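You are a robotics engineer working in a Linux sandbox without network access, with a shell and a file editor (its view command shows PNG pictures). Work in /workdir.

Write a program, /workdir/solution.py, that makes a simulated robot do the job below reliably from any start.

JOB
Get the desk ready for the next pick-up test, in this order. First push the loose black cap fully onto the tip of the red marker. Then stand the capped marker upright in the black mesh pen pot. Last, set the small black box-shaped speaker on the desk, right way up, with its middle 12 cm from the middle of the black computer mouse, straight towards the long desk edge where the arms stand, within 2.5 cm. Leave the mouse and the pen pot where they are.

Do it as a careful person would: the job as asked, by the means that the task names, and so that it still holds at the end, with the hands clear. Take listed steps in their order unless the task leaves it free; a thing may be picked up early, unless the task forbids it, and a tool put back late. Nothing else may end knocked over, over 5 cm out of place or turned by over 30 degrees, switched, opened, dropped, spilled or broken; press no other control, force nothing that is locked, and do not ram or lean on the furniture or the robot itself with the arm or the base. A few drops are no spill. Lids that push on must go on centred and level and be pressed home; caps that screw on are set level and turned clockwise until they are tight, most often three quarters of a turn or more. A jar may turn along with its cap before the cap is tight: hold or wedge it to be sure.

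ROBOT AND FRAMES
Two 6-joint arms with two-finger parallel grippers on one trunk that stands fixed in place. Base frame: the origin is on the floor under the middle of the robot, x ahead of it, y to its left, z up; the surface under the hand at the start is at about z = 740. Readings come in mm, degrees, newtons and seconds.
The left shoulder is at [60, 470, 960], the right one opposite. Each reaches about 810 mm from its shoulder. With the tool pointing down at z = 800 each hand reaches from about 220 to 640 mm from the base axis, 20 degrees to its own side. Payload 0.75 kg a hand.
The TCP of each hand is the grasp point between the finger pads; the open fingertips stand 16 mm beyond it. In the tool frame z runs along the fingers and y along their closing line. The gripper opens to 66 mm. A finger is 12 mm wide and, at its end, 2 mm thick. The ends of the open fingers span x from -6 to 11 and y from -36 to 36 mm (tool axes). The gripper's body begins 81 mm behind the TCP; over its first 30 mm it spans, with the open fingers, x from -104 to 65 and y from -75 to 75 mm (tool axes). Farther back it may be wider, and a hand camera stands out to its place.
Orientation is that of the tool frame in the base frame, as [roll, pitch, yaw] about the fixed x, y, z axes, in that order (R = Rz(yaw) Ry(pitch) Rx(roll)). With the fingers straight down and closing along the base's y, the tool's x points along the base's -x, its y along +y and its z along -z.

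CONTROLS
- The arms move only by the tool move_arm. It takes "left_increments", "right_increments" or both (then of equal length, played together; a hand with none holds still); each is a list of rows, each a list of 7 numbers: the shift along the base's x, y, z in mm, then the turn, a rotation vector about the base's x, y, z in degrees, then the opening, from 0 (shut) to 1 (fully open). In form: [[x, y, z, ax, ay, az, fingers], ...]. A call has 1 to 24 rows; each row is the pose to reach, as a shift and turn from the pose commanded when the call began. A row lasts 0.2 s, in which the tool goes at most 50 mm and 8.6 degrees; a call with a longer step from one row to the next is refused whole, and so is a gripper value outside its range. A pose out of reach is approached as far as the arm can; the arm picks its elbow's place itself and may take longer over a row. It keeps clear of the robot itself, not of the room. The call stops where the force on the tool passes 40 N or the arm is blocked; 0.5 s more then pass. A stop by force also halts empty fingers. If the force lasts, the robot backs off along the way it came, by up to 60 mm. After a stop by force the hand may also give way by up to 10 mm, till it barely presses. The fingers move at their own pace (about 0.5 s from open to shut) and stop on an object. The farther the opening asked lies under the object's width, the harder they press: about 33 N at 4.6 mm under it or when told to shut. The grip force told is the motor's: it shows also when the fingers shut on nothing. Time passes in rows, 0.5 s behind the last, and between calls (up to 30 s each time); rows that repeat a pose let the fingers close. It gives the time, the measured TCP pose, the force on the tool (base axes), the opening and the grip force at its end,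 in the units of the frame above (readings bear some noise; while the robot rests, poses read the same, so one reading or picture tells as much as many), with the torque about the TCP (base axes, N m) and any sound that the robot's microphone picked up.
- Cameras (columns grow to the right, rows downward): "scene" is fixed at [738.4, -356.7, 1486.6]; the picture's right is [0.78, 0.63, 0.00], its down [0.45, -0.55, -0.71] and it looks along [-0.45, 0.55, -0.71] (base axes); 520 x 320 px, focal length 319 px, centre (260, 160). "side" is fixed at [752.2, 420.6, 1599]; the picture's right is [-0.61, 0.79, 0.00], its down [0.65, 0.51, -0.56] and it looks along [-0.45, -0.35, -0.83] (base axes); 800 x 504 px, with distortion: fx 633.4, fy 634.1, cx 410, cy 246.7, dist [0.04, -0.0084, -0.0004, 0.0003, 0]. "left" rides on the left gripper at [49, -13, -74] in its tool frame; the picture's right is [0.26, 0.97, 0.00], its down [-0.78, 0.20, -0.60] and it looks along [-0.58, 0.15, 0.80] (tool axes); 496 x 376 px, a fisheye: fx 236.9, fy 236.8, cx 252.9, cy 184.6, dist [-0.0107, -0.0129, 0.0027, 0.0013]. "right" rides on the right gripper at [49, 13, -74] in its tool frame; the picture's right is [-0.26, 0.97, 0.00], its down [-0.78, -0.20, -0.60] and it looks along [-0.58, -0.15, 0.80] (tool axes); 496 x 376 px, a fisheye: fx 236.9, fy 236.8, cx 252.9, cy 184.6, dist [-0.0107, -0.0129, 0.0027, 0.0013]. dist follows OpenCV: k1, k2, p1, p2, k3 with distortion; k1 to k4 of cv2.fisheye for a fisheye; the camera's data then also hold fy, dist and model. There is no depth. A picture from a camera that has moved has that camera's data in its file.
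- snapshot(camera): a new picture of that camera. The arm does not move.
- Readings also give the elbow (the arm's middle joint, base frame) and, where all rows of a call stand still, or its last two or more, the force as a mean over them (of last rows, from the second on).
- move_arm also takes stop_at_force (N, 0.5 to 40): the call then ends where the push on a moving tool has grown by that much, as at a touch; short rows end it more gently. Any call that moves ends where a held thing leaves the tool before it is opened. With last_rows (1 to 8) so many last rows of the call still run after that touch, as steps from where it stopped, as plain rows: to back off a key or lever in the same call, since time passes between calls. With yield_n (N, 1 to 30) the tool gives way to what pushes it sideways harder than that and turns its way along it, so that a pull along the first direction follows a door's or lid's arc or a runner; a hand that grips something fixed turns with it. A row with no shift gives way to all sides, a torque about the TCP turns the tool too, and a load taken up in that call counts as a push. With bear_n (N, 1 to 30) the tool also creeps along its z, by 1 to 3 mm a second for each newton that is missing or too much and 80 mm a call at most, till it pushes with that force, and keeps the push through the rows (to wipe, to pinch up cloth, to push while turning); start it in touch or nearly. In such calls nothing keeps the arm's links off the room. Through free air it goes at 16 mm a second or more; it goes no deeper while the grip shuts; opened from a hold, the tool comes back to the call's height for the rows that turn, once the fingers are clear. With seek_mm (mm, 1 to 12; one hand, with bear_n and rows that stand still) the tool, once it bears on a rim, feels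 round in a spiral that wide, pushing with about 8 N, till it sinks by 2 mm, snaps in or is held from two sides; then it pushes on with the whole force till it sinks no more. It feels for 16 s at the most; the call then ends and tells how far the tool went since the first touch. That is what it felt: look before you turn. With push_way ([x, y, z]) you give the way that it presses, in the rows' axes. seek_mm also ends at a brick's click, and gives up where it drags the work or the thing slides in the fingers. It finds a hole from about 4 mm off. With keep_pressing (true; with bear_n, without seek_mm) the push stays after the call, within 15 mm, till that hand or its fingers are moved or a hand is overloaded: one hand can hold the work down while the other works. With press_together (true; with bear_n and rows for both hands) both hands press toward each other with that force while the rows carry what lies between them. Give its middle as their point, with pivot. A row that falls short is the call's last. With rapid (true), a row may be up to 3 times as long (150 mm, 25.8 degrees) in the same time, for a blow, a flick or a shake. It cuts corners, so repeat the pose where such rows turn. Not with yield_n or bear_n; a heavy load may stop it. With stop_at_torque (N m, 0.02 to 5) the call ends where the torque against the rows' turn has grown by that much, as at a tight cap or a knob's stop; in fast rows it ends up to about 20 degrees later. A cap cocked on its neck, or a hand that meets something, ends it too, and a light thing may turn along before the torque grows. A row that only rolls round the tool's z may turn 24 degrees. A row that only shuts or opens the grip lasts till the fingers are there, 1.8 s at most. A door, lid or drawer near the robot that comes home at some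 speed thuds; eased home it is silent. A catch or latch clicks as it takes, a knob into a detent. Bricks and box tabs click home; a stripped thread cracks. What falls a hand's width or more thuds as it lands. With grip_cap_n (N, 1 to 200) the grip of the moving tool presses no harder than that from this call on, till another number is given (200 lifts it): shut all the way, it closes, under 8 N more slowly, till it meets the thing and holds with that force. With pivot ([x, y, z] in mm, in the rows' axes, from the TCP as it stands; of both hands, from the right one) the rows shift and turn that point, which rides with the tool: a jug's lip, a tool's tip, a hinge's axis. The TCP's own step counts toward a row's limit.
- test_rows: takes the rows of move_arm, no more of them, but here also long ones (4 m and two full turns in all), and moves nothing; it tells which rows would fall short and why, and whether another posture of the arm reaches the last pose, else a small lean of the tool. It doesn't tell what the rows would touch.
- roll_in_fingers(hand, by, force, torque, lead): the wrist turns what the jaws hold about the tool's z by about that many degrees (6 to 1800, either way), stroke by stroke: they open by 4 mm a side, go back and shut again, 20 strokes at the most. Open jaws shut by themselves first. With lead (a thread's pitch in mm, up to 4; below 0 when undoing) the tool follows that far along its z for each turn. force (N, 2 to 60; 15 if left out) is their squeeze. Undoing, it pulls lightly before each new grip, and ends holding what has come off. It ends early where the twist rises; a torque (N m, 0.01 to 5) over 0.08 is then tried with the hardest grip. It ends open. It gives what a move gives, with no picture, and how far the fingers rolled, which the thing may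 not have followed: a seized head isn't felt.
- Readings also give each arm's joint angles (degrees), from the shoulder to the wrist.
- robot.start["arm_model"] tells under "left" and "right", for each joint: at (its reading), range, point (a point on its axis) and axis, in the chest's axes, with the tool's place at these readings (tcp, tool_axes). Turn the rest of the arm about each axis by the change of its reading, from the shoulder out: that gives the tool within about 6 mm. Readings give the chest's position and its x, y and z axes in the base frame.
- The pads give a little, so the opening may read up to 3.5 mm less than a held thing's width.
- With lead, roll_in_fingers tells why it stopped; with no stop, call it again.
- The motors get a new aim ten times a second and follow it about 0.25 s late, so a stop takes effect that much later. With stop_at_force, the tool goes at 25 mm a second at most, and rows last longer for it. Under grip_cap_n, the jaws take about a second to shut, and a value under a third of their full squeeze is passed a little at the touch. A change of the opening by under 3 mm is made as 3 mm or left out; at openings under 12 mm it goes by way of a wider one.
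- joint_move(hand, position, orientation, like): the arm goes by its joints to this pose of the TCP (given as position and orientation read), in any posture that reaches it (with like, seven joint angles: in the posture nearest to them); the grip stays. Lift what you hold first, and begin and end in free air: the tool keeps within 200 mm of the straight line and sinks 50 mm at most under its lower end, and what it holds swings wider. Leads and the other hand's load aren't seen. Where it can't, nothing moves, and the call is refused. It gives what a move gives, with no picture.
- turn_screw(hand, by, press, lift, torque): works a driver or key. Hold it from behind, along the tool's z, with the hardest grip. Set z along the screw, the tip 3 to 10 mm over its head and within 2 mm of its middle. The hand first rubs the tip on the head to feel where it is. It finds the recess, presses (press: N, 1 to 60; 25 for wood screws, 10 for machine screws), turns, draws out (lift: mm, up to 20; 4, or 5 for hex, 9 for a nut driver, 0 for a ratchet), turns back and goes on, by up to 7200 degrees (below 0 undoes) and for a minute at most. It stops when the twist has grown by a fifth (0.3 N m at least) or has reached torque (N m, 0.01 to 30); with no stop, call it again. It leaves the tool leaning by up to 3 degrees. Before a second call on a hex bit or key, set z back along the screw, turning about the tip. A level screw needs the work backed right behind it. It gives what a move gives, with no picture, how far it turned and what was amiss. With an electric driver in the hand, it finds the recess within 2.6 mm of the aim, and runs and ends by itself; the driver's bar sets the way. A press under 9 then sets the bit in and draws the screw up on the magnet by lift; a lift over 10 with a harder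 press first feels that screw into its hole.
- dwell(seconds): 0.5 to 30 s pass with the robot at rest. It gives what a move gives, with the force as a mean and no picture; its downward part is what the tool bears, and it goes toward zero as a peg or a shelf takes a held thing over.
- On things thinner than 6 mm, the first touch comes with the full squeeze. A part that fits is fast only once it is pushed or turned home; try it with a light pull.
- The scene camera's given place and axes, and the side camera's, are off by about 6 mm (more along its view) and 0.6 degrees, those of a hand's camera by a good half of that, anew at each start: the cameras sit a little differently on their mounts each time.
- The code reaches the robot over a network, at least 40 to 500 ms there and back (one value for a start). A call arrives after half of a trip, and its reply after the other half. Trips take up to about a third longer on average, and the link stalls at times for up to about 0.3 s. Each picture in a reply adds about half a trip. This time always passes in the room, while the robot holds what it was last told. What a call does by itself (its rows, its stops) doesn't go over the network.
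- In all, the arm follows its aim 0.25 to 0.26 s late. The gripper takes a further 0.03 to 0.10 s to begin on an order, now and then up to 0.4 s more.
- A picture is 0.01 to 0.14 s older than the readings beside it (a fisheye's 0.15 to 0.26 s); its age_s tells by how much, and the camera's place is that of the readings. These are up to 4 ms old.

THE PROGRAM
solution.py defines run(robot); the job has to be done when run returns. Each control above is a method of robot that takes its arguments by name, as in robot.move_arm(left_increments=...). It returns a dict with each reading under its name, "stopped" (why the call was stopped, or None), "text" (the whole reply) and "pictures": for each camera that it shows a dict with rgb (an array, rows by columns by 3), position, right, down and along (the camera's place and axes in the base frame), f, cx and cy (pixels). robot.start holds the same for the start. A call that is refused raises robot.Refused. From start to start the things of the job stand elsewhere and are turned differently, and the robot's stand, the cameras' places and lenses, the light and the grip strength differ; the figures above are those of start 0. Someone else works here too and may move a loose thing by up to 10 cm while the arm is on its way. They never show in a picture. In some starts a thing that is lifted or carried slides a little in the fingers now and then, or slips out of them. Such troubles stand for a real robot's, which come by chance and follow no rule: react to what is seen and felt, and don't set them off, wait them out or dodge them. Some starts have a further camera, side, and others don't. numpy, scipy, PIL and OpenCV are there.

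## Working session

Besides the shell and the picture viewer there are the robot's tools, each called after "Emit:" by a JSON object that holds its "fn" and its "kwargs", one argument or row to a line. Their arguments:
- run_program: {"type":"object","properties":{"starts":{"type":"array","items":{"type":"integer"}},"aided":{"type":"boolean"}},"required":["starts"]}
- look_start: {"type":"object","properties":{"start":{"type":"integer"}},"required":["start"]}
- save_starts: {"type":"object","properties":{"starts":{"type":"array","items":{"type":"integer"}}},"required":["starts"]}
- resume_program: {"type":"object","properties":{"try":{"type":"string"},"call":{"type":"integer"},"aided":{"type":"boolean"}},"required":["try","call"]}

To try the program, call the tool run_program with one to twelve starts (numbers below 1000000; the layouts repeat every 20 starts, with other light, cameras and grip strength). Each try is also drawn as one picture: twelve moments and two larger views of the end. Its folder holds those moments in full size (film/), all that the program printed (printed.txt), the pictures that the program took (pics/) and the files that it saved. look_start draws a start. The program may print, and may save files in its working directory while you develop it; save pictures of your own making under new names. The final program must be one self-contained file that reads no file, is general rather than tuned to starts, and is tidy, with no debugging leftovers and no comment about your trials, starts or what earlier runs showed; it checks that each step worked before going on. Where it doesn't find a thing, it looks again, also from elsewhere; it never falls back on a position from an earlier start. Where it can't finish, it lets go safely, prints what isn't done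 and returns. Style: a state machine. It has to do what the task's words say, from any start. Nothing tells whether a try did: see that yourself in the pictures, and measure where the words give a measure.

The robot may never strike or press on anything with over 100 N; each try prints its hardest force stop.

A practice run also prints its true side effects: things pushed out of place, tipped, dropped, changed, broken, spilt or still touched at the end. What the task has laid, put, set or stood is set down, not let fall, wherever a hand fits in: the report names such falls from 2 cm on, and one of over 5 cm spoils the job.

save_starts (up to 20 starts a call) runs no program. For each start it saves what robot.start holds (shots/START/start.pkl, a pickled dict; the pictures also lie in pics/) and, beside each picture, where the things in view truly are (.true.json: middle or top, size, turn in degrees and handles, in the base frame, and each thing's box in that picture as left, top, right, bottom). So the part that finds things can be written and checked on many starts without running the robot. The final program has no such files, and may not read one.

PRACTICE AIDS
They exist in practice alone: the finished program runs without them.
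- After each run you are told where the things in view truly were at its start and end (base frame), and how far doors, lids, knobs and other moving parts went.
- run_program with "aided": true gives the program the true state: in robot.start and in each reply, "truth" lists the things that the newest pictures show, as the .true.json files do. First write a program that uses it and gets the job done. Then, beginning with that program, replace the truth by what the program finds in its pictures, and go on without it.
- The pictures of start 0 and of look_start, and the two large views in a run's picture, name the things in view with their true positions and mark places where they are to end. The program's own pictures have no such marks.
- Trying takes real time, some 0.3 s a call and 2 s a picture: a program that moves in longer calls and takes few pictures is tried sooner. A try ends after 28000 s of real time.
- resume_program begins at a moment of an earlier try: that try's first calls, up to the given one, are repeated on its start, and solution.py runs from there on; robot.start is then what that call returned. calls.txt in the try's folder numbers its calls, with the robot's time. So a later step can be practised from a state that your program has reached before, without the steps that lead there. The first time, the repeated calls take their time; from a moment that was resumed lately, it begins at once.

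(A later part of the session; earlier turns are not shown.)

```bash
cd /workdir; cat src/d_arm.py src/e_eyes.py
```

```text
# ---------------------------------------------------------------- arms

FULL_OPENING = 66.0
PLATFORM_EDGE, PLATFORM_TOP = 190.0, 860.0
PAD = np.array([2.5, 0, 0])     # middle line of the finger pads, in the tool's axes
FINGERTIP = 16.4
HAND_CAMERA = np.array([49.0, 0, -74])
FIRST_GAP = 30.0                # between the tip and the cap where the hands meet


def finger_spheres():
    """Spheres (x, y, z, radius) that fill one finger; y counts from its pad."""
    spheres = []
    for z in (14, 9, 3, -4, -12, -21, -31, -42, -54, -66):
        low, high = -2.3 - 0.3 * (17 - z), 7.4 + 0.2 * (17 - z)
        thickness = min(1.5 + (0.42 if z > -25 else 0.66) * (17 - z), 44)
        radius = np.clip(thickness / 2, 2.5, 12)
        for x in np.linspace(low + radius, high - radius, 3 if z > 0 else 2):
            spheres += [(x, y, z, radius) for y in {radius, max(radius, thickness - radius)}]
    return np.array(spheres)


FINGER_SPHERES = finger_spheres()
HAND_SPHERES = np.array(
    [(x, y, -95, 22) for x in (-5, 15) for y in (-56, -28, 0, 28, 56)]
    + [(-80, 0, -108, 30), (-42, 0, -120, 20), (52, -14, -82, 19), (52, 14, -82, 19), (45, 0, -108, 22),
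       (0, 0, -135, 36), (0, 0, -170, 38), (0, 0, -205, 40)], float)


class Trouble(Exception):
    """A step did not go as planned; the desk has to be looked at again."""


@dataclass(eq=False)
class Held:
    """A thing in the fingers: the axes and origin of its outline, in the tool's axes."""
    shape: Shape
    axes: np.ndarray
    origin: np.ndarray
    DOUBT = np.array([4, 0.6, 2.5, 5, 0.8])    # of the values that `moved` takes

    def moved(self, values):
        """Axes and origin after a shift (3 values) and a turn (2) between the pads, which close along y."""
        ways = self.axes.T if abs(self.axes[1, 1]) > 0.5 else self.axes.T[[1, 0, 2]]
        twist, pads = turn(values[..., 3:5] @ ways[1:]), PAD + 10 * Z
        return twist @ self.axes, pads + apply(twist, self.origin - pads) + values[..., :3] @ ways

    def tool_pose(self, axes, origin):
        """Where the tool is when the thing has a pose."""
        axes = axes @ self.axes.T
        return origin - axes @ self.origin, axes

    def fit_for_capping(self):
        """Whether the marker or the cap still points out of the fingers, and is held at a good place."""
        behind = (self.origin - PAD - 12 * Z) @ self.axes[:, 0]
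        least, most = (CAP_DEPTH + 6, 75) if self.shape is MARKER else (18, CAP_LENGTH - 3)
        return least < behind < most and self.axes[2, 0] > 0.1

    def spheres(self):
        if self.shape is SPEAKER:
            centres, radius = grid([-13, 13], [-8, 8], [10]), 12
        else:
            front = CAP_LENGTH - CAP_DEPTH if self.shape is CAPPED else 0
            back = CAP_LENGTH if self.shape.name == 'cap' else MARKER_LENGTH
            centres, radius = grid(np.linspace(front - 5, 5 - back, int(back / 8)), [0], [0]), 7
        return np.insert(centres @ self.axes.T + self.origin, 3, radius, axis=1)


class Arm:
    """One arm: its kinematics, its latest readings and what it was last told."""
    SLACK = np.array([0.15, 1.0, 0.42, 0.15, 0.18, 0.1])    # what friction holds back of each joint's command
    STIFFNESS = np.array([175, 180, 380, 68, 110, 30])      # N m per radian
    LIGHT = [0, 3, 4, 5]    # the joints of least friction
    ELBOW_OFFSET = 11.3
    STRETCHED = 64      # elbow reading under which the arm is nearly straight

    def __init__(self, name, start):
        model = start['arm_model'][name]
        points = np.array(model['point'])
        self.name, self.side = name, 1 if name == 'left' else -1
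        self.shoulder = points[1] + start['chest position'][2] * Z
        self.upper, self.fore = norm(points[3] - points[1]), norm(points[5] - points[3])
        self.hand = norm(np.array(model['tcp']) - points[5])
        self.grip, self.held = 1.0, None
        self.skew = np.zeros(3)     # from the hand's axes as read to the true ones
        self.read(start)
        self.restart()
        axes, eye = camera_pose(start['pictures'][name])
        self.camera = self.axes.T @ axes, (eye - self.position) @ self.axes     # in the tool's axes

    def read(self, reply):
        self.position = np.array(reply[self.name + '_position'], float)
        self.axes = Rotation.from_euler('xyz', reply[self.name + '_orientation'], degrees=True).as_matrix()
        self.opening = reply[self.name + '_opening']
        self.joints = self.solve(self.position, self.axes)

    def restart(self):
        """Take the measured pose as the commanded one."""
        self.command, self.sag, self.slack = self.joints, np.zeros(6), np.zeros(6)

    def links(self, joints):
        """Elbow, wrist, TCP and tool axes."""
        q = np.moveaxis(joints, -1, 0)
        swing = about(Z, q[0])
        forearm = swing @ about(Y, q[1] + q[2])
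        axes = forearm @ about(Z, q[3]) @ about(Y, q[4]) @ about(Z, q[5])
        elbow = self.shoulder + self.upper * (swing @ about(Y, q[1] + self.ELBOW_OFFSET))[..., 2]
        wrist = elbow + self.fore * forearm[..., 2]
        return elbow, wrist, wrist + self.hand * axes[..., 2], axes

    def solve(self, position, axes):
        """Joint angles for tool poses; out of reach, the elbow comes out straight."""
        x, y, z = np.moveaxis(position - self.hand * axes[..., 2] - self.shoulder, -1, 0)
        bend = np.arccos(np.clip((x * x + y * y + z * z - self.upper ** 2 - self.fore ** 2)
                                 / (2 * self.upper * self.fore), -1, 1))
        lean = np.arctan2(np.hypot(x, y), z) - np.arctan2(self.fore * np.sin(bend),
                                                          self.upper + self.fore * np.cos(bend))
        swing, lean, bend = np.degrees([np.arctan2(y, x), lean, bend])
        m = inverse(about(Z, swing) @ about(Y, lean + bend)) @ axes
        wrist = np.degrees([np.arctan2(m[..., 1, 2], m[..., 0, 2]), np.arccos(np.clip(m[..., 2, 2], -1, 1)),
                            np.arctan2(m[..., 2, 1], -m[..., 2, 0])])
        return np.stack([swing, lean - self.ELBOW_OFFSET, bend + self.ELBOW_OFFSET, *wrist], -1)

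    @staticmethod
    def strain(joints):
        """How awkward postures are: under 1 is easy, infinite is not to be taken."""
        q = np.moveaxis(joints, -1, 0)
        cost = ((np.maximum(70 - q[2], 0) / 15) ** 2 + (np.maximum(q[2] - 130, 0) / 12) ** 2
                + (q[3] / 120) ** 4 + ((q[4] - 70) / 45) ** 4 + (q[5] / 155) ** 6)
        allowed = ((q[1] > -90) & (q[1] < 68) & (q[2] > 30) & (q[2] < 160) & (abs(q[3]) < 160)
                   & (q[4] > 14) & (q[4] < 121) & (abs(q[5]) < 166))
        return np.where(allowed, cost, np.inf)

    def eased(self, path):
        """The path, stepped wherever the shoulder and elbow of a stretched arm would turn against each other.

        Their friction would then read as a force that stops the arm; the one that raises the hand goes first.
        """
        points, nudge = [], np.array([0, 0.05, 0.05, 0, 0, 0])
        for start, end in zip([self.joints, *path], path):
            change = end - start
            if change[1] * change[2] >= 0 or min(start[2], end[2]) > self.STRETCHED:
                points.append(end)
                continue
            stairs = np.linspace(start, end, int(abs(change[2]) / 4) + 2)
            for a, b in zip(stairs, stairs[1:]):
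                top = np.where(nudge, np.minimum(a, b), (a + b) / 2)
                points += [a - nudge, top - 2 * nudge, top - nudge, b]
        return points

    def jacobian(self, point):
        """Shift of a point that rides with the tool (mm), and turn (degrees), per degree of each joint."""
        _, _, positions, axes = self.links(self.joints + 0.01 * np.vstack([np.zeros(6), np.eye(6)]))
        points = positions + apply(axes, (point - positions[0]) @ axes[0])
        return np.hstack([points[1:] - points[0], turn_vector(axes[1:] @ axes[0].T)]).T / 0.01

    def solve_lightly(self, position, axes, lever):
        """Joint angles that take a point of the tool where it is in a near pose, by the light joints alone."""
        weights, joints = np.repeat([1, 0.25], 3), self.joints.copy()
        slopes = self.jacobian(self.position + self.axes @ lever)[:, self.LIGHT] * weights[:, None]
        for _ in range(3):
            _, _, now, now_axes = self.links(joints)
            error = np.append(position - now + (axes - now_axes) @ lever, turn_vector(axes @ now_axes.T))
            joints[self.LIGHT] += np.linalg.lstsq(slopes, error * weights, rcond=0.003)[0]
        return joints

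    def lean_for(self, force, point):
        """How far the joints must be told beyond where they are, to push with a force at a point."""
        torques = np.degrees(self.jacobian(point)[:3]).T @ force / 1000
        return np.degrees(torques / self.STIFFNESS)

    def spheres(self, joints=None, opening=None, loaded=True):
        """Centres and radii of spheres that fill the fingers, the hand, the arm and what it holds."""
        elbow, wrist, position, axes = self.links(self.joints if joints is None else joints)
        finger = FINGER_SPHERES + [0, (self.opening if opening is None else opening) / 2, 0, 0]
        load = [self.held.spheres()] if self.held and loaded else []
        local = np.vstack([finger, finger * [1, -1, 1, 1], *load, HAND_SPHERES])
        steps = np.linspace(0, 1, 7)[1:, None]
        centres = [local[:, :3] @ inverse(axes) + position[..., None, :],
                   wrist[..., None, :] + steps * (elbow - wrist)[..., None, :],
                   elbow[..., None, :] + steps * (self.shoulder - elbow)[..., None, :]]
        return np.concatenate(centres, -2), np.append(local[:, 3], np.full(12, 42))

    def as_read(self, axes):
        """The axes to be read when the hand truly has the given ones."""
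        return turn(-self.skew) @ axes

    def lookout(self, ahead, aside):
        """A pose from which the hand's camera looks down on a point of the desk, `aside` to its own side."""
        target = np.array([ahead, self.side * aside, self.shoulder[2]])
        outward = unit(target - self.shoulder)
        return target - 200 * outward + (DESK + 260 - target[2]) * Z, frame(-outward, np.cross(Z, outward))

    def carried(self, axes, origin):
        """A pose in the tool's axes, in the base frame as read."""
        return self.axes @ axes, self.position + apply(self.axes, origin)


def gap_between(first, second):
    """The least gap between two sets of spheres; of the many small ones, every third is taken."""
    (a, a_radii), (b, b_radii) = [(centres[..., keep, :], radii[keep]) for centres, radii in (first, second)
                                  for keep in [(radii > 15) | (np.arange(len(radii)) % 3 == 0)]]
    return (norm(a[..., :, None, :] - b[..., None, :, :]) - a_radii[:, None] - b_radii).min((-1, -2))


def gap_to_room(spheres, things):
    """The least gap from spheres to the things and the robot's platform, and from the large ones to the desk."""
    centres, radii = spheres
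    platform = np.maximum(centres[..., 0] - PLATFORM_EDGE, centres[..., 2] - PLATFORM_TOP)
    gaps = [platform[..., :-6] - radii[:-6], (centres[..., 2] - DESK - radii)[..., radii > 15]]
    gaps += [thing.distance(centres) - radii for thing in things]
    return np.min([gap.min(-1) for gap in gaps], axis=0)


def crowding(gap):
    """What a gap to the surroundings costs."""
    return np.where(gap > 3, (np.maximum(24 - gap, 0) / 8) ** 2, np.inf)


class Body:
    """Moves the arms, making up for their joints' friction and sag."""

    def __init__(self, robot):
        self.robot = robot
        self.arms = [Arm(name, robot.start) for name in ('left', 'right')]
        self.heard, self.moves = '', 0

    def other(self, arm):
        return self.arms[arm is self.arms[0]]

    def send(self, rows):
        """One call; raises Trouble where it was stopped or a held thing is gone."""
        arguments = {arm.name + '_increments': np.asarray(table, float).tolist() for arm, table in rows.items()}
        reply = self.robot.move_arm(**arguments)
        self.moves += 1
        self.heard += str(reply.get('heard') or '')
        trouble = reply['stopped']
        for arm in self.arms:
            arm.read(reply)
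            if arm in rows and reply['stopped']:
                arm.restart()
            if arm.held and arm.opening < 0.45 * arm.held.shape.size[1]:
                trouble = f'the {arm.held.shape.name} has slipped out of the {arm.name} hand'
                arm.held = None
        if trouble:
            raise Trouble(trouble)

    def command(self, targets):
        """Send joint commands, one list for each arm and all equally long, in rows short enough."""
        tables = {arm: np.vstack([arm.command, joints]) for arm, joints in targets.items()}
        cuts = 1
        for arm, table in tables.items():
            _, _, positions, axes = arm.links(table)
            cuts = np.maximum(cuts, np.ceil(np.maximum(norm(np.diff(positions, axis=0)) / 44,
                                                       norm(turn_vector(axes[1:] @ inverse(axes[:-1]))) / 7.8)))
        tables = {arm: np.vstack([np.linspace(a, b, int(cut) + 1)[1:] for a, b, cut in zip(table, table[1:], cuts)])
                  for arm, table in tables.items()}
        for first in range(0, int(cuts.sum()), 24):
            rows = {}
            for arm, table in tables.items():
                _, _, positions, axes = arm.links(np.vstack([arm.command, table[first:first + 24]]))
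                rows[arm] = np.insert(np.hstack([positions[1:] - positions[0], turn_vector(axes[1:] @ axes[0].T)]),
                                      6, arm.grip, axis=1)
                arm.command = table[first:first + 24][-1]
            self.send(rows)

    def follow(self, arm, path, free=True):
        """Take the joints along a path; in free air, learn from where they end how the arm sags."""
        start, slacks = arm.joints, [arm.slack]
        path = np.vstack([*arm.eased(path), path[-1]])
        for step in np.diff(np.vstack([start, path]), axis=0):
            slacks.append(np.where(abs(step) > 0.02, np.sign(step) * arm.SLACK, slacks[-1]))
        self.command({arm: path + arm.sag + slacks[1:]})
        lag = arm.command - arm.joints
        arm.slack = np.where(abs(arm.joints - start) > 0.12, slacks[-1], np.clip(lag - arm.sag, -arm.SLACK, arm.SLACK))
        if free:
            arm.sag = lag - arm.slack

    def glide(self, arm, position, axes, step=25, free=True):
        """Move the tool in a straight line."""
        twist = turn_vector(axes @ arm.axes.T)
        count = int(max(norm(position - arm.position) / step, norm(twist) / 6)) + 1
        parts = np.linspace(0, 1, count + 1)[1:, None]
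        path = arm.solve(arm.position + parts * (position - arm.position), turn(parts * twist) @ arm.axes)
        if abs(np.diff(np.vstack([arm.joints, path]), axis=0)).max() > 60:
            raise Trouble(f'the {arm.name} wrist cannot follow a straight move')
        self.follow(arm, path, free)

    def settle(self, arm, position, axes, within, lever=np.zeros(3)):
        """Correct what is left, at a point of the tool, with the joints of least friction if they will do."""
        weights = np.array([1, 1, 1, 0.8, 0.8, 0.8])
        for _ in range(4):
            point = arm.position + arm.axes @ lever
            error = np.append(position + axes @ lever - point, turn_vector(axes @ arm.axes.T))
            if norm(error[:3]) < within and norm(error[3:]) < max(within, 1):
                return
            slopes = arm.jacobian(point)
            for used in ([0, 3, 4, 5], [0, 2, 3, 4, 5], [0, 1, 2, 3, 4, 5]):
                step = np.zeros(6)
                step[used] = np.linalg.lstsq(slopes[:, used] * weights[:, None], error * weights, rcond=None)[0]
                rest = error - slopes @ step
                if norm(rest[:3]) < 0.6 * within and norm(rest[3:]) < 0.7:
                    break
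            if norm(error[:3]) > 30 or abs(step).max() > 15:
                raise Trouble(f'the {arm.name} hand does not get to its place')
            self.follow(arm, [arm.joints + step])

    def reach(self, arm, position, axes, within=1.3, step=25, lever=np.zeros(3)):
        self.glide(arm, position, axes, step)
        self.settle(arm, position, axes, within, lever)

    def travel(self, arm, position, axes, things):
        """Go by the joints to a pose, lifting the hand on the way as far as the things need it."""
        goal = arm.solve(position, axes)
        other = self.other(arm).spheres()
        best = None
        for lift, fold in ((0, 0), (4, 0), (8, 0), (13, 0), (20, 0), (20, 15), (32, 25), (45, 45)):
            raised = np.array([0, -lift, fold, 0, 0, 0])
            corners = [arm.joints, arm.joints + raised, goal + raised, goal] if lift else [arm.joints, goal]
            path = np.vstack([np.linspace(a, b, int(np.max(abs(b - a) / [3, 3, 4, 6, 6, 7])) + 2)[1:]
                              for a, b in zip(corners, corners[1:])])
            spheres = arm.spheres(np.vstack([arm.joints, path]), max(arm.opening, arm.grip * FULL_OPENING))
            gaps = np.min([gap_to_room(spheres, things), gap_between(spheres, other),
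                           (spheres[0][..., 2] - spheres[1] - DESK).min(-1)], axis=0)
            steps = np.arange(len(gaps))
            needed = np.minimum(35, np.minimum(gaps[0] + 3 * steps, gaps[-1] + 3 * steps[::-1]) - 4)
            spare = (gaps - needed).min()
            if best is None or spare > best[0]:
                best = spare, path
            if spare >= 0:
                break
        if best[0] < -22:
            raise Trouble(f'there is no free way for the {arm.name} hand')
        self.follow(arm, best[1])

    def touch_down(self, arm, position, axes):
        """Lower the tool lightly past a pose till the desk bears it; gives the height at which it does."""
        for depth in (6, 11, 16):
            self.glide(arm, position - depth * Z, axes, step=6, free=False)
            if arm.position[2] - (position[2] - depth) > 3:
                return arm.position[2]
        raise Trouble(f'the {arm.name} hand has not met the desk')

    def rest(self):
        """Let the joints stop creeping, and read them anew."""
        self.send({arm: [[0, 0, 0, 0, 0, 0, arm.grip]] for arm in self.arms})

    def open(self, arm, opening):
        arm.grip, arm.held = min(opening / FULL_OPENING, 1.0), None
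        self.send({arm: [[0, 0, 0, 0, 0, 0, arm.grip]] * 2})

    def shut(self, arm):
        arm.grip = 0.0
        self.send({arm: np.zeros((6, 7))})


# ---------------------------------------------------------------- looking

class Eyes:
    """Finds things with all cameras, and keeps a map of where the desk is bare."""
    CELL = 10
    CELLS = grid(np.arange(150, 900, CELL), np.arange(-700, 800, CELL), [DESK]).reshape(75, 150, 3)

    def __init__(self, body):
        self.body = body
        self.hands = {arm.name: arm for arm in body.arms}
        self.cameras = [name for name in ('scene', 'side', 'left', 'right') if name in body.robot.start['pictures']]
        self.errors = {name: np.zeros(6) for name in self.cameras if name not in self.hands}
        self.bare = np.zeros(self.CELLS.shape[:2], bool)
        self.free = np.zeros(self.bare.shape)
        self.views = {}

    def calibrate(self, arm, picture):
        """Find where the hand's camera truly sits, from its view of the open fingers."""
        sight = Sight(View(picture, *arm.carried(*arm.camera)), finger_outline,
                      lambda v: (np.broadcast_to(arm.axes, v.shape + (3,)), arm.position - v @ arm.axes.T))
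        doubt = np.zeros(3), 12 * np.eye(3)
        mount, _ = fit([sight], *doubt, search([sight], *doubt), (3, 2, 1, 1))
        if sight.score(mount) > 0.3:
            arm.camera = arm.camera[0], arm.camera[1] + mount

    def view(self, camera, picture=None, loaded=True, masked=None):
        """A camera's view, with the arms masked out, and what they hold too if `loaded`."""
        picture = picture or self.body.robot.snapshot(camera=camera)['pictures'][camera]
        own = self.hands.get(camera)
        if own:
            view = View(picture, *own.carried(*own.camera), own.position, own.skew, 3.0)
        else:
            axes, eye = camera_pose(picture)
            view = View(picture, axes, eye + self.errors[camera][:3], skew=self.errors[camera][3:])
        for arm in masked or self.body.arms:
            centres, radii = arm.spheres(loaded=loaded)
            view.hide(centres, radii + (0.5 if arm is own else 8))
        return view

    @staticmethod
    def sightings(view, shapes, area=WORK_AREA):
        """All places where the shapes fit one view, but for those on a thing found before."""
        taken = np.zeros_like(view.open)
        found = []
        for name in dict.fromkeys(shape.name for shape in shapes):
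            seen = []
            for thing in best_first(thing for shape in shapes if shape.name == name
                                    for thing in find(view, shape, area) if thing.score > shape.least):
                pixels = view.project(placed(view, thing.shape.outline, *view.unskew(*thing.pose(), thing.skew))[0])
                if view.read(taken, (pixels + pixels.mean(0)) / 2).mean() < 0.6 or thing.shape.colour == RED:
                    seen.append((thing, pixels))
            if seen:
                cv2.fillConvexPoly(taken, cv2.convexHull(seen[0][1].round().astype(np.int32)), 1)
            found += [thing for thing, _ in seen]
        return found

    def survey(self, shapes, pictures=None):
        """The things that the cameras agree on, by name, each with the sum of its sightings' scores."""
        views = self.views = {camera: self.view(camera, pictures and pictures[camera]) for camera in self.cameras}
        found = {camera: self.sightings(view, shapes) for camera, view in views.items()}
        groups = {}
        for camera, things in found.items():
            for thing in things:
                group = {other: next((t for t in found[other] if t.near(thing, 45 + 10 * views[other].doubt, 25)), None)
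                         for other in found}
                group = {other: t for other, t in {**group, camera: thing}.items() if t}
                score = sum(t.score - 0.6 * t.shape.least for t in group.values())
                if score > groups.get(thing.shape.name, (0.4 * thing.shape.least + 0.17,))[0]:
                    groups[thing.shape.name] = score, group
        things = self.adjust(views, groups) if groups else {}
        self.map_desk(views.values(), things)
        return things

    def adjust(self, views, groups):
        """Place the things, and correct the cameras, so that all lines of sight meet."""
        cameras = list(views)
        middles = np.array([[0, 0, min(next(iter(group.values())).shape.size[2] / 2, 30)]
                            for _, group in groups.values()])
        rays = [(row, cameras.index(camera), views[camera].unskew(np.eye(3), thing.base + middles[row], thing.skew)[1])
                for row, (_, group) in enumerate(groups.values()) for camera, thing in group.items()]
        doubts = np.array([[3.5] * 3 + [3.0] * 3 if camera in self.hands else [7.0] * 3 + [0.55] * 3
                           for camera in cameras])
        known = np.array([self.errors.get(camera, np.zeros(6)) for camera in cameras])

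        def split(values):
            return values[:doubts.size].reshape(-1, 6), np.insert(values[doubts.size:].reshape(-1, 2), 2, DESK, axis=1)

        def residuals(values):
            errors, bases = split(values)
            misses = []
            for row, index, seen in rays:
                view = views[cameras[index]]
                point = view.unskew(np.eye(3), bases[row] + middles[row] - errors[index, :3],
                                    view.skew + errors[index, 3:])[1]
                miss = np.cross(unit(seen - view.eye), point - view.eye) / 1.5
                misses.append(miss / (1 + dot(miss, miss) / 9) ** 0.35)
            return np.append((known + errors) / doubts, misses)

        first = [np.median([thing.xy for thing in group.values()], axis=0) for _, group in groups.values()]
        errors, bases = split(least_squares(residuals, np.append(0 * doubts, first), max_nfev=40).x)
        for camera, error in zip(cameras, errors):
            if camera in self.errors and len(groups) > 2:
                self.errors[camera] = self.errors[camera] + error
        things = {}
        for base, (name, (score, group)) in zip(bases, groups.items()):
            camera = max(group, key=lambda c: group[c].score + (c in self.errors))
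            heading = group[camera].heading + (views[camera].skew + errors[cameras.index(camera), 3:]
                                               - group[camera].skew)[2]
            things[name] = Thing(group[camera].shape, base, heading, score)
        return things

    def map_desk(self, views, things):
        """Note for each cell of the desk how far the nearest dark or unseen one is; small things do not count."""
        seen, light = np.zeros((2, *self.bare.shape), bool)
        for view in views:
            if not view.fisheye:
                pixels = view.project(view.unskew(np.eye(3), self.CELLS, view.skew)[1])
                seen |= view.read(view.open, pixels) > 0.9
                light |= view.read(view.open * (cv2.dilate(view.maps[BLACK], np.ones((3, 3))) < 0.45), pixels) > 0.9
        for name in {'marker', 'cap', 'speaker'} & set(things):
            light |= things[name].distance(self.CELLS) < things[name].shape.size[2] + 10
        self.bare = light | (self.bare & ~seen)
        self.free = self.CELL * cv2.distanceTransform(np.uint8(np.pad(self.bare, 1)), cv2.DIST_L2, 3)[1:-1, 1:-1]

    def room_at(self, points):
        """How far the desk is bare around points."""
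        return View.read(self.free, (points[..., 1::-1] - self.CELLS[0, 0, 1::-1]) / self.CELL)

    def red_in(self, pot):
        """Whether the last survey's pictures show red within the pot."""
        inside = pot.base + np.vstack([disc_z(0, POT_RADIUS), disc_z(POT_HEIGHT, POT_RADIUS)])
        areas = []
        for view in self.views.values():
            pixels = view.project(view.unskew(np.eye(3), inside, view.skew)[1])
            mask = cv2.fillConvexPoly(np.zeros_like(view.open), cv2.convexHull(pixels.round().astype(np.int32)), 1)
            areas.append((mask * view.maps[RED]).sum() * (norm(pot.base - view.eye) / view.focal[0]) ** 2)
        return max(areas) > 60

    def in_fingers(self, arm, held, guesses):
        """Score and values of a thing's fit between the fingers, for each guess of its drop and their doubt."""
        sight = Sight(self.view(arm.name, loaded=False), held.shape.outline, lambda v: arm.carried(*held.moved(v)))
        priors = [(np.array([0, 0, -drop, 0, 0]), np.diag(doubt ** 2)) for drop, doubt in guesses]
        fits = [fit([sight], *prior, search([sight], *prior), (2.5, 2, 1.5, 1))[0] for prior in priors]
        return [(sight.score(values), values) for values in fits]

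    def check_hold(self, arm):
        """See how a held thing sits in the fingers, where it may have slid."""
        firm, slid = self.in_fingers(arm, arm.held, [(0, Held.DOUBT), (0, Held.DOUBT * [2, 1.5, 3, 4, 2])])
        score, values = slid if slid[0] > firm[0] + 0.08 else firm
        if score > 0.25:
            arm.held = Held(arm.held.shape, *arm.held.moved(values))

    def left_behind(self, arm, held, rise):
        """Whether a thing has stayed on the desk, while the hand that let go of it has risen."""
        risen, stayed = self.in_fingers(arm, held, [(drop, np.array([4, 4, 1.2, 3, 3])) for drop in (0, rise)])
        return stayed[0] > risen[0]

    def close_look(self, arm, thing, within):
        """The thing as the hand's camera showed it in the last survey, from near by, or None."""
        seen = refine(self.views[arm.name], thing, within)
        if seen.score < 0.75 * seen.shape.least:
            return None
        arm.skew = seen.skew
        return seen
```

```bash
cd /workdir; cat src/f_plan.py src/g_join.py
```

```text
# ---------------------------------------------------------------- planning

DOWN = frame(X, -Y)     # the tool's axes with the fingers straight down


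@dataclass(frozen=True)
class Grips:
    """The ways to take a thing off the desk."""
    height: float       # of the point between the pads
    clear: float        # height of the fingertips
    opening: float      # of the fingers on their way down
    places: tuple       # of that point, along the thing's heading
    headings: tuple     # of the tool's x, from the thing's heading
    pitches: tuple      # the most welcome one first
    rolls: tuple = (0,)
    twists: tuple = (0,)


ROLLS = (0, -6, 6, -12, 12)
ALL_ROUND = tuple(range(0, 360, 10))
GRIPS = {MARKER: Grips(6, 0.5, 30, (8,), (0,), (28, 20, 12), ROLLS),
         CAP: Grips(37, 27, 40, (0,), ALL_ROUND, (-35, -28, -42)),
         FALLEN_CAP: Grips(6.5, 0.5, 30, (-12,), (0,), (34, 26), ROLLS),
         CAPPED: Grips(6, 0.5, 30, (55,), (180,), (34, 26), ROLLS),
         SPEAKER: Grips(10, 1.5, 66, (0,), (0, 90, 180, 270), (-10, 5, -24, 20, -35, -43), (0, -7, 7), (0, -15, 15))}


def any_grips(shape):
    """All ways to take a thing that is only to be put elsewhere."""
    if shape in (CAP, SPEAKER):
        return GRIPS[shape]
    return replace(GRIPS[shape], places=(0,) if shape is FALLEN_CAP else (0, -22, 22), headings=(0, 180),
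                   pitches=(0, 15, -15, 30, -30, -42))


@dataclass
class Pose:
    """A pose of the tool, what it costs, and how the thing sits in the fingers there."""
    cost: float = np.inf
    position: np.ndarray = None
    axes: np.ndarray = None
    held: Held = None

    def back(self, distance):
        return self.position - distance * self.axes[:, 2]


def cheapest(arm, positions, axes, costs, ways, things, opening):
    """The index and the cost of the best of many poses, each with the shifts from which it is approached."""
    joints = arm.solve(positions + ways, axes)
    costs = costs + arm.strain(joints).max(0)
    few = np.argsort(costs)[:60]
    costs = costs[few] + crowding(gap_to_room(arm.spheres(joints[:, few], opening, False), things).min(0))
    return few[np.argmin(costs)], costs.min()


def unlike(axes, like):
    """What it costs to turn away from axes that were chosen before, if any."""
    return 0 if like is None else (norm(turn_vector(axes @ like.T)) / 12) ** 2


def grasp_poses(thing, grips):
    """Positions, axes and costs of all grips on a thing, and how each holds it."""
    place, heading, pitch, roll, twist = grid(grips.places, grips.headings, grips.pitches, grips.rolls, grips.twists).T
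    level = about(Z, heading) @ DOWN @ about(Y, pitch)
    ahead, along = -level[:, 2, 0], -level[:, 2, 2]
    depth = FINGERTIP + (5 * abs(ahead) + grips.clear - grips.height) / along
    pads, points = PAD + depth[:, None] * Z, place[:, None] * X + grips.height * Z
    axes = about(Z, thing.heading + heading + twist) @ about(X, roll) @ DOWN @ about(Y, pitch)
    raised = np.radians(abs(roll))[:, None] * (thing.shape.size[1] / 2 + 3) * Z
    positions = thing.base + points @ about(Z, thing.heading).T + raised - apply(axes, pads)
    costs = (roll / 8) ** 2 + (twist / 13) ** 2 + (place / 60) ** 2 + abs(pitch - GRIPS[thing.shape].pitches[0]) / 25
    if thing.shape is SPEAKER:
        costs += heading % 180 / 90
    rest = about(Z, heading * (thing.shape.period == 0)) @ thing.shape.axes     # a round thing faces the hand
    return positions, axes, costs, inverse(level) @ rest, pads + apply(inverse(level), thing.shape.origin - points)


def plan_grasp(arm, thing, grips, others, like=None):
    """The best grip on a thing."""
    positions, axes, costs, held_axes, held_origins = grasp_poses(thing, grips)
    ways = -np.array([0, 40, 100])[:, None, None] * axes[..., 2]
    best, cost = cheapest(arm, positions, axes, costs + unlike(axes, like), ways, others, grips.opening)
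    return Pose(cost, positions[best], axes[best], Held(thing.shape, held_axes[best], held_origins[best]))


def plan_set_down(arm, held, spots, headings, others, costs=0):
    """The best way to set a held thing down, of the given spots and headings."""
    positions, axes = held.tool_pose(*held.shape.pose(np.insert(spots, 2, DESK, axis=-1), headings))
    ways = np.stack([0 * positions, 0 * positions + 30 * Z, -60 * axes[..., 2]])
    best, cost = cheapest(arm, positions, axes, costs, ways, others, GRIPS[held.shape].opening)
    return Pose(cost, positions[best], axes[best], held)


def plan_levelling(arm, axes, origin, others):
    """The pose that puts a held thing into a pose on the desk, as nearly level as the hand can hold it."""
    held, parts = arm.held, np.linspace(1, 0, 5)
    tools = turn(parts[:, None] * turn_vector(held.tool_pose(axes, origin)[1] @ arm.axes.T)) @ arm.axes
    positions = origin - tools @ held.origin
    best, cost = cheapest(arm, positions, tools, 40 * (1 - parts), np.zeros((1, 1, 3)), others, arm.opening)
    return Pose(cost, positions[best], tools[best], held)


def plan_delivery(arm, held, spot, others):
    return plan_set_down(arm, held, np.tile(spot, (len(ALL_ROUND), 1)), np.array(ALL_ROUND), others)


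def bare_spots(shape, aside, others, eyes):
    """Places and headings for a thing, at these distances to the left, and what their lack of room costs."""
    options = grid(np.arange(290, 520, 30), aside, np.arange(0, 360, 20))
    bases, headings = np.insert(options[:, :2], 2, DESK, axis=1), options[:, 2]
    ends = bases + np.array([-0.5, 0, 0.5])[:, None, None] * shape.size[0] * about(Z, headings)[..., 0]
    room = np.min([eyes.room_at(ends) - 15] + [thing.distance(ends) - 0.7 * thing.shape.size[2] for thing in others],
                  axis=(0, 1))
    return bases, headings, 2 * crowding(0.4 * room)


def plan_waiting(arm, others, eyes):
    """Where a hand may keep its load just over the desk, out of the other hand's way."""
    bases, headings, costs = bare_spots(arm.held.shape, arm.side * np.arange(230, 360, 30), others, eyes)
    return plan_set_down(arm, arm.held, bases[:, :2], headings, others, costs + bases[:, 0] / 100)


def plan_relay(arm, held, takers, others, eyes):
    """The best way to set a held thing on bare desk, where one of the takers has a good grip on it."""
    shape = held.shape
    bases, headings, costs = bare_spots(shape, np.arange(-210, 211, 30), others, eyes)
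    grips = replace(GRIPS[shape], rolls=(0,), twists=(0,), pitches=GRIPS[shape].pitches[:2])
    positions, axes, grip_costs, _, _ = grasp_poses(Thing(shape, np.zeros(3), 0), grips)
    rests = about(Z, headings)[:, None]
    taking = np.min([taker.strain(taker.solve(bases[:, None] + apply(rests, positions), rests @ axes)) + grip_costs
                     for taker in takers], axis=(0, 2))
    costs += norm(bases - arm.position) / 300
    setting = arm.strain(arm.solve(*held.tool_pose(*shape.pose(bases, headings))))
    few = np.argsort(costs + setting + 2 * taking)[:80]
    taking = [min(plan_grasp(taker, Thing(shape, bases[k], headings[k]), grips, others).cost for taker in takers)
              for k in few]
    return plan_set_down(arm, held, bases[few, :2], headings[few], others, costs[few] + 2 * np.array(taking))


def plan_standing(arm, held, pot, others, like=None):
    """The best way to stand the capped marker in the pot, leaning a little towards the wall near its foot."""
    heading, lean = grid(ALL_ROUND, [-7, 7]).T
    axes = about(Z, heading) @ about(Y, lean) @ frame(Z, Y)
    feet = pot.base + 13 * unit(axes[..., 0] * [1, 1, 0]) + 4 * Z
    positions, tools = held.tool_pose(axes, feet + MARKER_LENGTH * axes[..., 0])
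    ways = np.array([0, 60, 115])[:, None, None] * Z
    towards_hand = dot(axes[..., :2, 0], tools[..., :2, 2]) < 0
    best, cost = cheapest(arm, positions, tools, 0.5 * towards_hand + unlike(tools, like), ways, others, 40)
    return Pose(cost, positions[best], tools[best], held)


def with_cap_on(cap):
    """How the capped marker sits in the fingers that hold its cap."""
    return Held(CAPPED, cap.axes * [-1, -1, 1], cap.origin - CAP_DEPTH * cap.axes[:, 0])


def plan_meeting(holder, capper, things, eyes, random):
    """Poses for both hands in which the cap's mouth faces the marker's tip, and both cameras see them well."""
    middle = np.array([370, 0, DESK + 190, 0, 20, 180, 0])
    widths = np.array([70, 90, 50, 90, 25, 110, 12])
    options, costs = np.empty((0, 8)), np.empty(0)
    for count, narrowing in ((9000, 0), (1500, 0.2), (800, 0.08)):
        if narrowing:
            trials = options[np.argsort(costs)[random.integers(0, 10, count)]]
            trials[:, :7] += narrowing * widths * random.normal(size=(count, 7))
        else:
            trials = np.c_[middle + widths * random.normal(size=(count, 7)), random.choice([-1, 1], count)]
        poses = meeting_poses(holder, capper, trials)
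        joints = [arm.solve(*pose) for arm, pose in zip((holder, capper, capper), poses)]
        cost = (sum(map(Arm.strain, joints)) + (trials[:, 6] / 14) ** 2 + abs(trials[:, 2] - DESK) / 100
                + (np.minimum(trials[:, 4], 0) / 8) ** 2
                + sum(np.maximum(Arm.STRETCHED + 8 - q[:, 2], 0) / 2 for q in joints))
        few = np.argsort(cost)[:120]
        spheres = [arm.spheres(q[few]) for arm, q in zip((holder, capper), joints)]
        cost = cost[few] + crowding(gap_between(*[(c[:, r > 7.5], r[r > 7.5]) for c, r in spheres]))
        for (centres, radii), (position, axes) in zip(spheres, poses):
            cost += crowding(np.minimum(gap_to_room((centres, radii), things), centres[..., 2].min(-1) - DESK) / 2)
            eye = position[few] + apply(axes[few], HAND_CAMERA)
            ray = unit(trials[few, :3] - eye)
            behind = eye + ray * ((DESK - eye[:, 2]) / np.minimum(ray[:, 2], -0.01))[:, None]
            cost += 7 * np.clip(1 - eyes.room_at(behind) / 80, 0, 1) ** 2
        options, costs = np.vstack([options, trials[few]]), np.append(costs, cost)
    return [Pose(costs.min(), *pose) for pose in meeting_poses(holder, capper, options[np.argmin(costs)])][::2]


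def meeting_poses(holder, capper, values):
    """Tool poses of the marker's hand and of the cap's hand, home and apart.

    The values are the tip's place; the marker's bearing, slope and roll; and the roll between the hands,
    as its excess over a quarter turn and its sense.
    """
    bearing, slope, roll, excess, sense = np.moveaxis(values[..., 3:], -1, 0)
    marker = about(Z, bearing) @ about(Y, -slope) @ about(X, roll)
    cap = marker @ about(X, sense * (90 + excess)) * [-1, -1, 1]
    return [holder.held.tool_pose(marker, values[..., :3])] + [
        capper.held.tool_pose(cap, values[..., :3] + gap * marker[..., 0]) for gap in (-CAP_DEPTH, FIRST_GAP)]


# ---------------------------------------------------------------- capping

class Join:
    """Guides the cap onto the marker, with each hand's camera watching both parts.

    It keeps 19 values with their covariance: how the marker and the cap sit in their fingers (5 each),
    how far the cap's hand is from where it is read (3), and how each hand is skewed (3 each).
    """
    DOUBT = np.r_[Held.DOUBT, Held.DOUBT, [7] * 3, [2.5] * 6]
    DRIFT = np.r_[[0.5, 0.05, 0.3, 0.4, 0.1] * 2, [0.7] * 3, [0.3] * 6]

    def __init__(self, body, eyes, holder, capper):
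        self.body, self.eyes, self.hands = body, eyes, (holder, capper)
        self.values, self.spread = np.zeros(19), np.diag(self.DOUBT ** 2)

    def hand(self, k, values):
        """True axes and position of the marker's hand (0) or the cap's (1)."""
        arm = self.hands[k]
        return turn(values[..., 13 + 3 * k:16 + 3 * k]) @ arm.axes, arm.position + k * values[..., 10:13]

    def in_fingers(self, k, values):
        return self.hands[k].held.moved(values[..., 5 * k:5 * k + 5])

    def part(self, k, values):
        """True axes and origin of the marker (0) or the cap (1)."""
        (axes, position), (held_axes, origin) = self.hand(k, values), self.in_fingers(k, values)
        return axes @ held_axes, position + apply(axes, origin)

    def seen_from(self, k, values, axes, origin):
        """Where a true pose appears to be from one of the hands."""
        hand_axes, position = self.hand(k, values)
        return self.hands[k].carried(inverse(hand_axes) @ axes, apply(inverse(hand_axes), origin - position))

    def offset(self):
        """Where the mouth is from the tip, in the marker's axes."""
        axes, tip = self.part(0, self.values)
        return (self.part(1, self.values)[1] - tip) @ axes

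    def tilt(self):
        """The turn that would set the cap along the marker."""
        return np.degrees(np.cross(self.part(0, self.values)[0][:, 0], self.part(1, self.values)[0][:, 0]))

    def sights(self):
        """The marker and the cap from their own hands, then from the other's."""
        gap = self.offset()[0]

        def bare_marker(eye):
            shadow = 7 * max(eye[0] - gap, 0) / norm(eye[1:])
            return only(marker_outline(eye), lambda p: p[:, 0] < gap - shadow - 1.5)

        def bare_cap(eye):
            """Without the part of the mouth's rim that the marker's neck covers."""
            depth = 4 - gap if eye[0] > 0 else -1
            neck = np.interp(depth, [-1, 0, 20], [0, 2.5, 6])
            return only(cap_outline(eye), lambda p: (p[:, 0] < -0.5) | (abs(p @ unit(np.cross(X, eye))) >= neck))

        views = []
        for k, arm in enumerate(self.hands):
            other = self.hands[1 - k]
            centres, radii = other.spheres(loaded=False)
            axes, position = self.hand(1 - k, self.values)
            centres = position + (centres - other.position) @ other.axes @ axes.T
            views.append(self.eyes.view(arm.name, masked=[arm], loaded=False))
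            views[k].hide(self.seen_from(k, self.values, axes, centres)[1], radii + 2)
        return [Sight(views[k], (bare_marker, bare_cap)[part],
                      lambda v, k=k, part=part: self.seen_from(k, v, *self.part(part, v)))
                for k, part in ((0, 0), (1, 1), (1, 0), (0, 1))]

    def look(self):
        """Update the values from a picture of each hand's camera; gives how well each sight fits."""
        self.body.rest()
        sights, reaches = self.sights(), (2.5, 2, 1.5, 1, 0.8)
        tracked = fit(sights, self.values, self.spread + np.diag(self.DRIFT ** 2), None, reaches)
        prior = fresh = self.values, np.diag(self.DOUBT ** 2)
        for count in (2, 3, 4):
            first = search(sights[:count], fresh[0], fresh[1] + 0.05 * prior[1], 500)
            fresh = fit(sights[:count], *prior, first, reaches)
        scores = np.array([[sight.score(values, 1.2) for sight in sights] for values, _ in (tracked, fresh)])
        anew = scores[1].sum() > scores[0].sum() + 0.12
        self.values, self.spread = fresh if anew else tracked
        return scores[int(anew)]

    def aim(self, gap, shift=np.zeros(3)):
        """The pose, as read, in which the cap's hand holds the mouth on the marker's line at a gap."""
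        capper, twist = self.hands[1], turn(self.tilt())
        axes, tip = self.part(0, self.values)
        hand_axes, position = self.hand(1, self.values)
        goal = tip + axes @ (gap * X + shift) - twist @ (self.part(1, self.values)[1] - position)
        return capper.position + goal - position, capper.axes @ hand_axes.T @ twist @ hand_axes

    def align(self):
        """Bring the mouth over the tip step by step, going on only when the pictures show it in line."""
        for gap, miss, tilt in ((22, 6, 6), (11, 3, 4), (2, 1.8, 3), (-8, 1.8, 2.5)):
            for attempt in range(5):
                self.body.reach(self.hands[1], *self.aim(gap), within=max(0.5 * miss, 1.2), step=8,
                                lever=self.in_fingers(1, self.values)[1])
                scores = self.look()
                if min(scores[:3]) < 0.22 or (gap < 0 and scores[3] < 0.1):
                    raise Trouble('the hand cameras do not show both the cap and the marker')
                error = self.offset() - gap * X
                if abs(error[0]) < 3.5 and norm(error[1:]) < miss + 0.4 * attempt and norm(self.tilt()) < tilt + attempt:
                    break
            else:
                raise Trouble('the cap does not come into line with the marker')

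    def squeeze(self, joints, force):
        """Tell both arms as far past these postures as makes them push the parts together with a force."""
        axes, tip = self.part(0, self.values)
        self.body.command({arm: np.linspace(arm.command, q + arm.sag + arm.lean_for(way * force * axes[:, 0], tip), 5)
                           [[1, 2, 3, 4, 4]] for arm, q, way in zip(self.hands, joints, (1, -1))})

    def stroke(self, gaps, shift=np.zeros(3)):
        """Move the cap along the marker's line, with shoulder and elbow at rest, which would stick and jerk."""
        capper, mouth = self.hands[1], self.in_fingers(1, self.values)[1]
        capper.slack[1:3] *= 0.3
        self.body.follow(capper, [capper.solve_lightly(*self.aim(gap, shift), mouth) for gap in gaps], free=False)

    def slide_on(self, random):
        """Dab lightly, each time a little differently, till the cap passes the step on the marker's neck."""
        for _ in range(4):
            shift = np.zeros(3)
            for _ in range(7):
                self.stroke((-7, -7, -7, -9, -11, -13, -15, -17, -19), shift + [0, *random.normal(0, 0.4, 2)])
                if self.offset()[0] < -16.5:
                    self.stroke((-21, -24, -27), shift)
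                    if self.offset()[0] < -21:
                        return
                shift[1:] -= 0.3 * self.offset()[1:]
            self.stroke((-12, -8, -8))
            self.look()
        raise Trouble('the cap catches on the marker')

    def press(self):
        """Push the cap home, harder and harder till it snaps on."""
        holder, capper = self.hands
        joints = holder.joints, capper.solve(*self.aim(-CAP_DEPTH))
        self.body.heard = ''
        for force in (5, 12, 18, 23, 27, 31, 35):
            self.squeeze(joints, force)
            if 'snap' in self.body.heard or self.offset()[0] < -3 - CAP_DEPTH or norm(self.offset()[1:]) > 6:
                break
        joints = holder.joints, capper.joints
        self.squeeze(joints, 8)
        self.squeeze(joints, 0)
        self.spread = self.spread + np.diag((3 * self.DRIFT) ** 2)
        self.look()
        short = self.offset() + CAP_DEPTH * X
        if short[0] > (4 if 'snap' in self.body.heard else 0.5) or norm(short[1:]) > 4:
            raise Trouble('the cap has not gone home')

    def draw_apart(self):
        """Draw the cap straight off the tip."""
        if all(arm.held for arm in self.hands):
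            self.body.glide(self.hands[1], self.hands[1].position + max(FIRST_GAP - self.offset()[0], 0)
                            * self.part(0, self.values)[0][:, 0], self.hands[1].axes, step=10)
```

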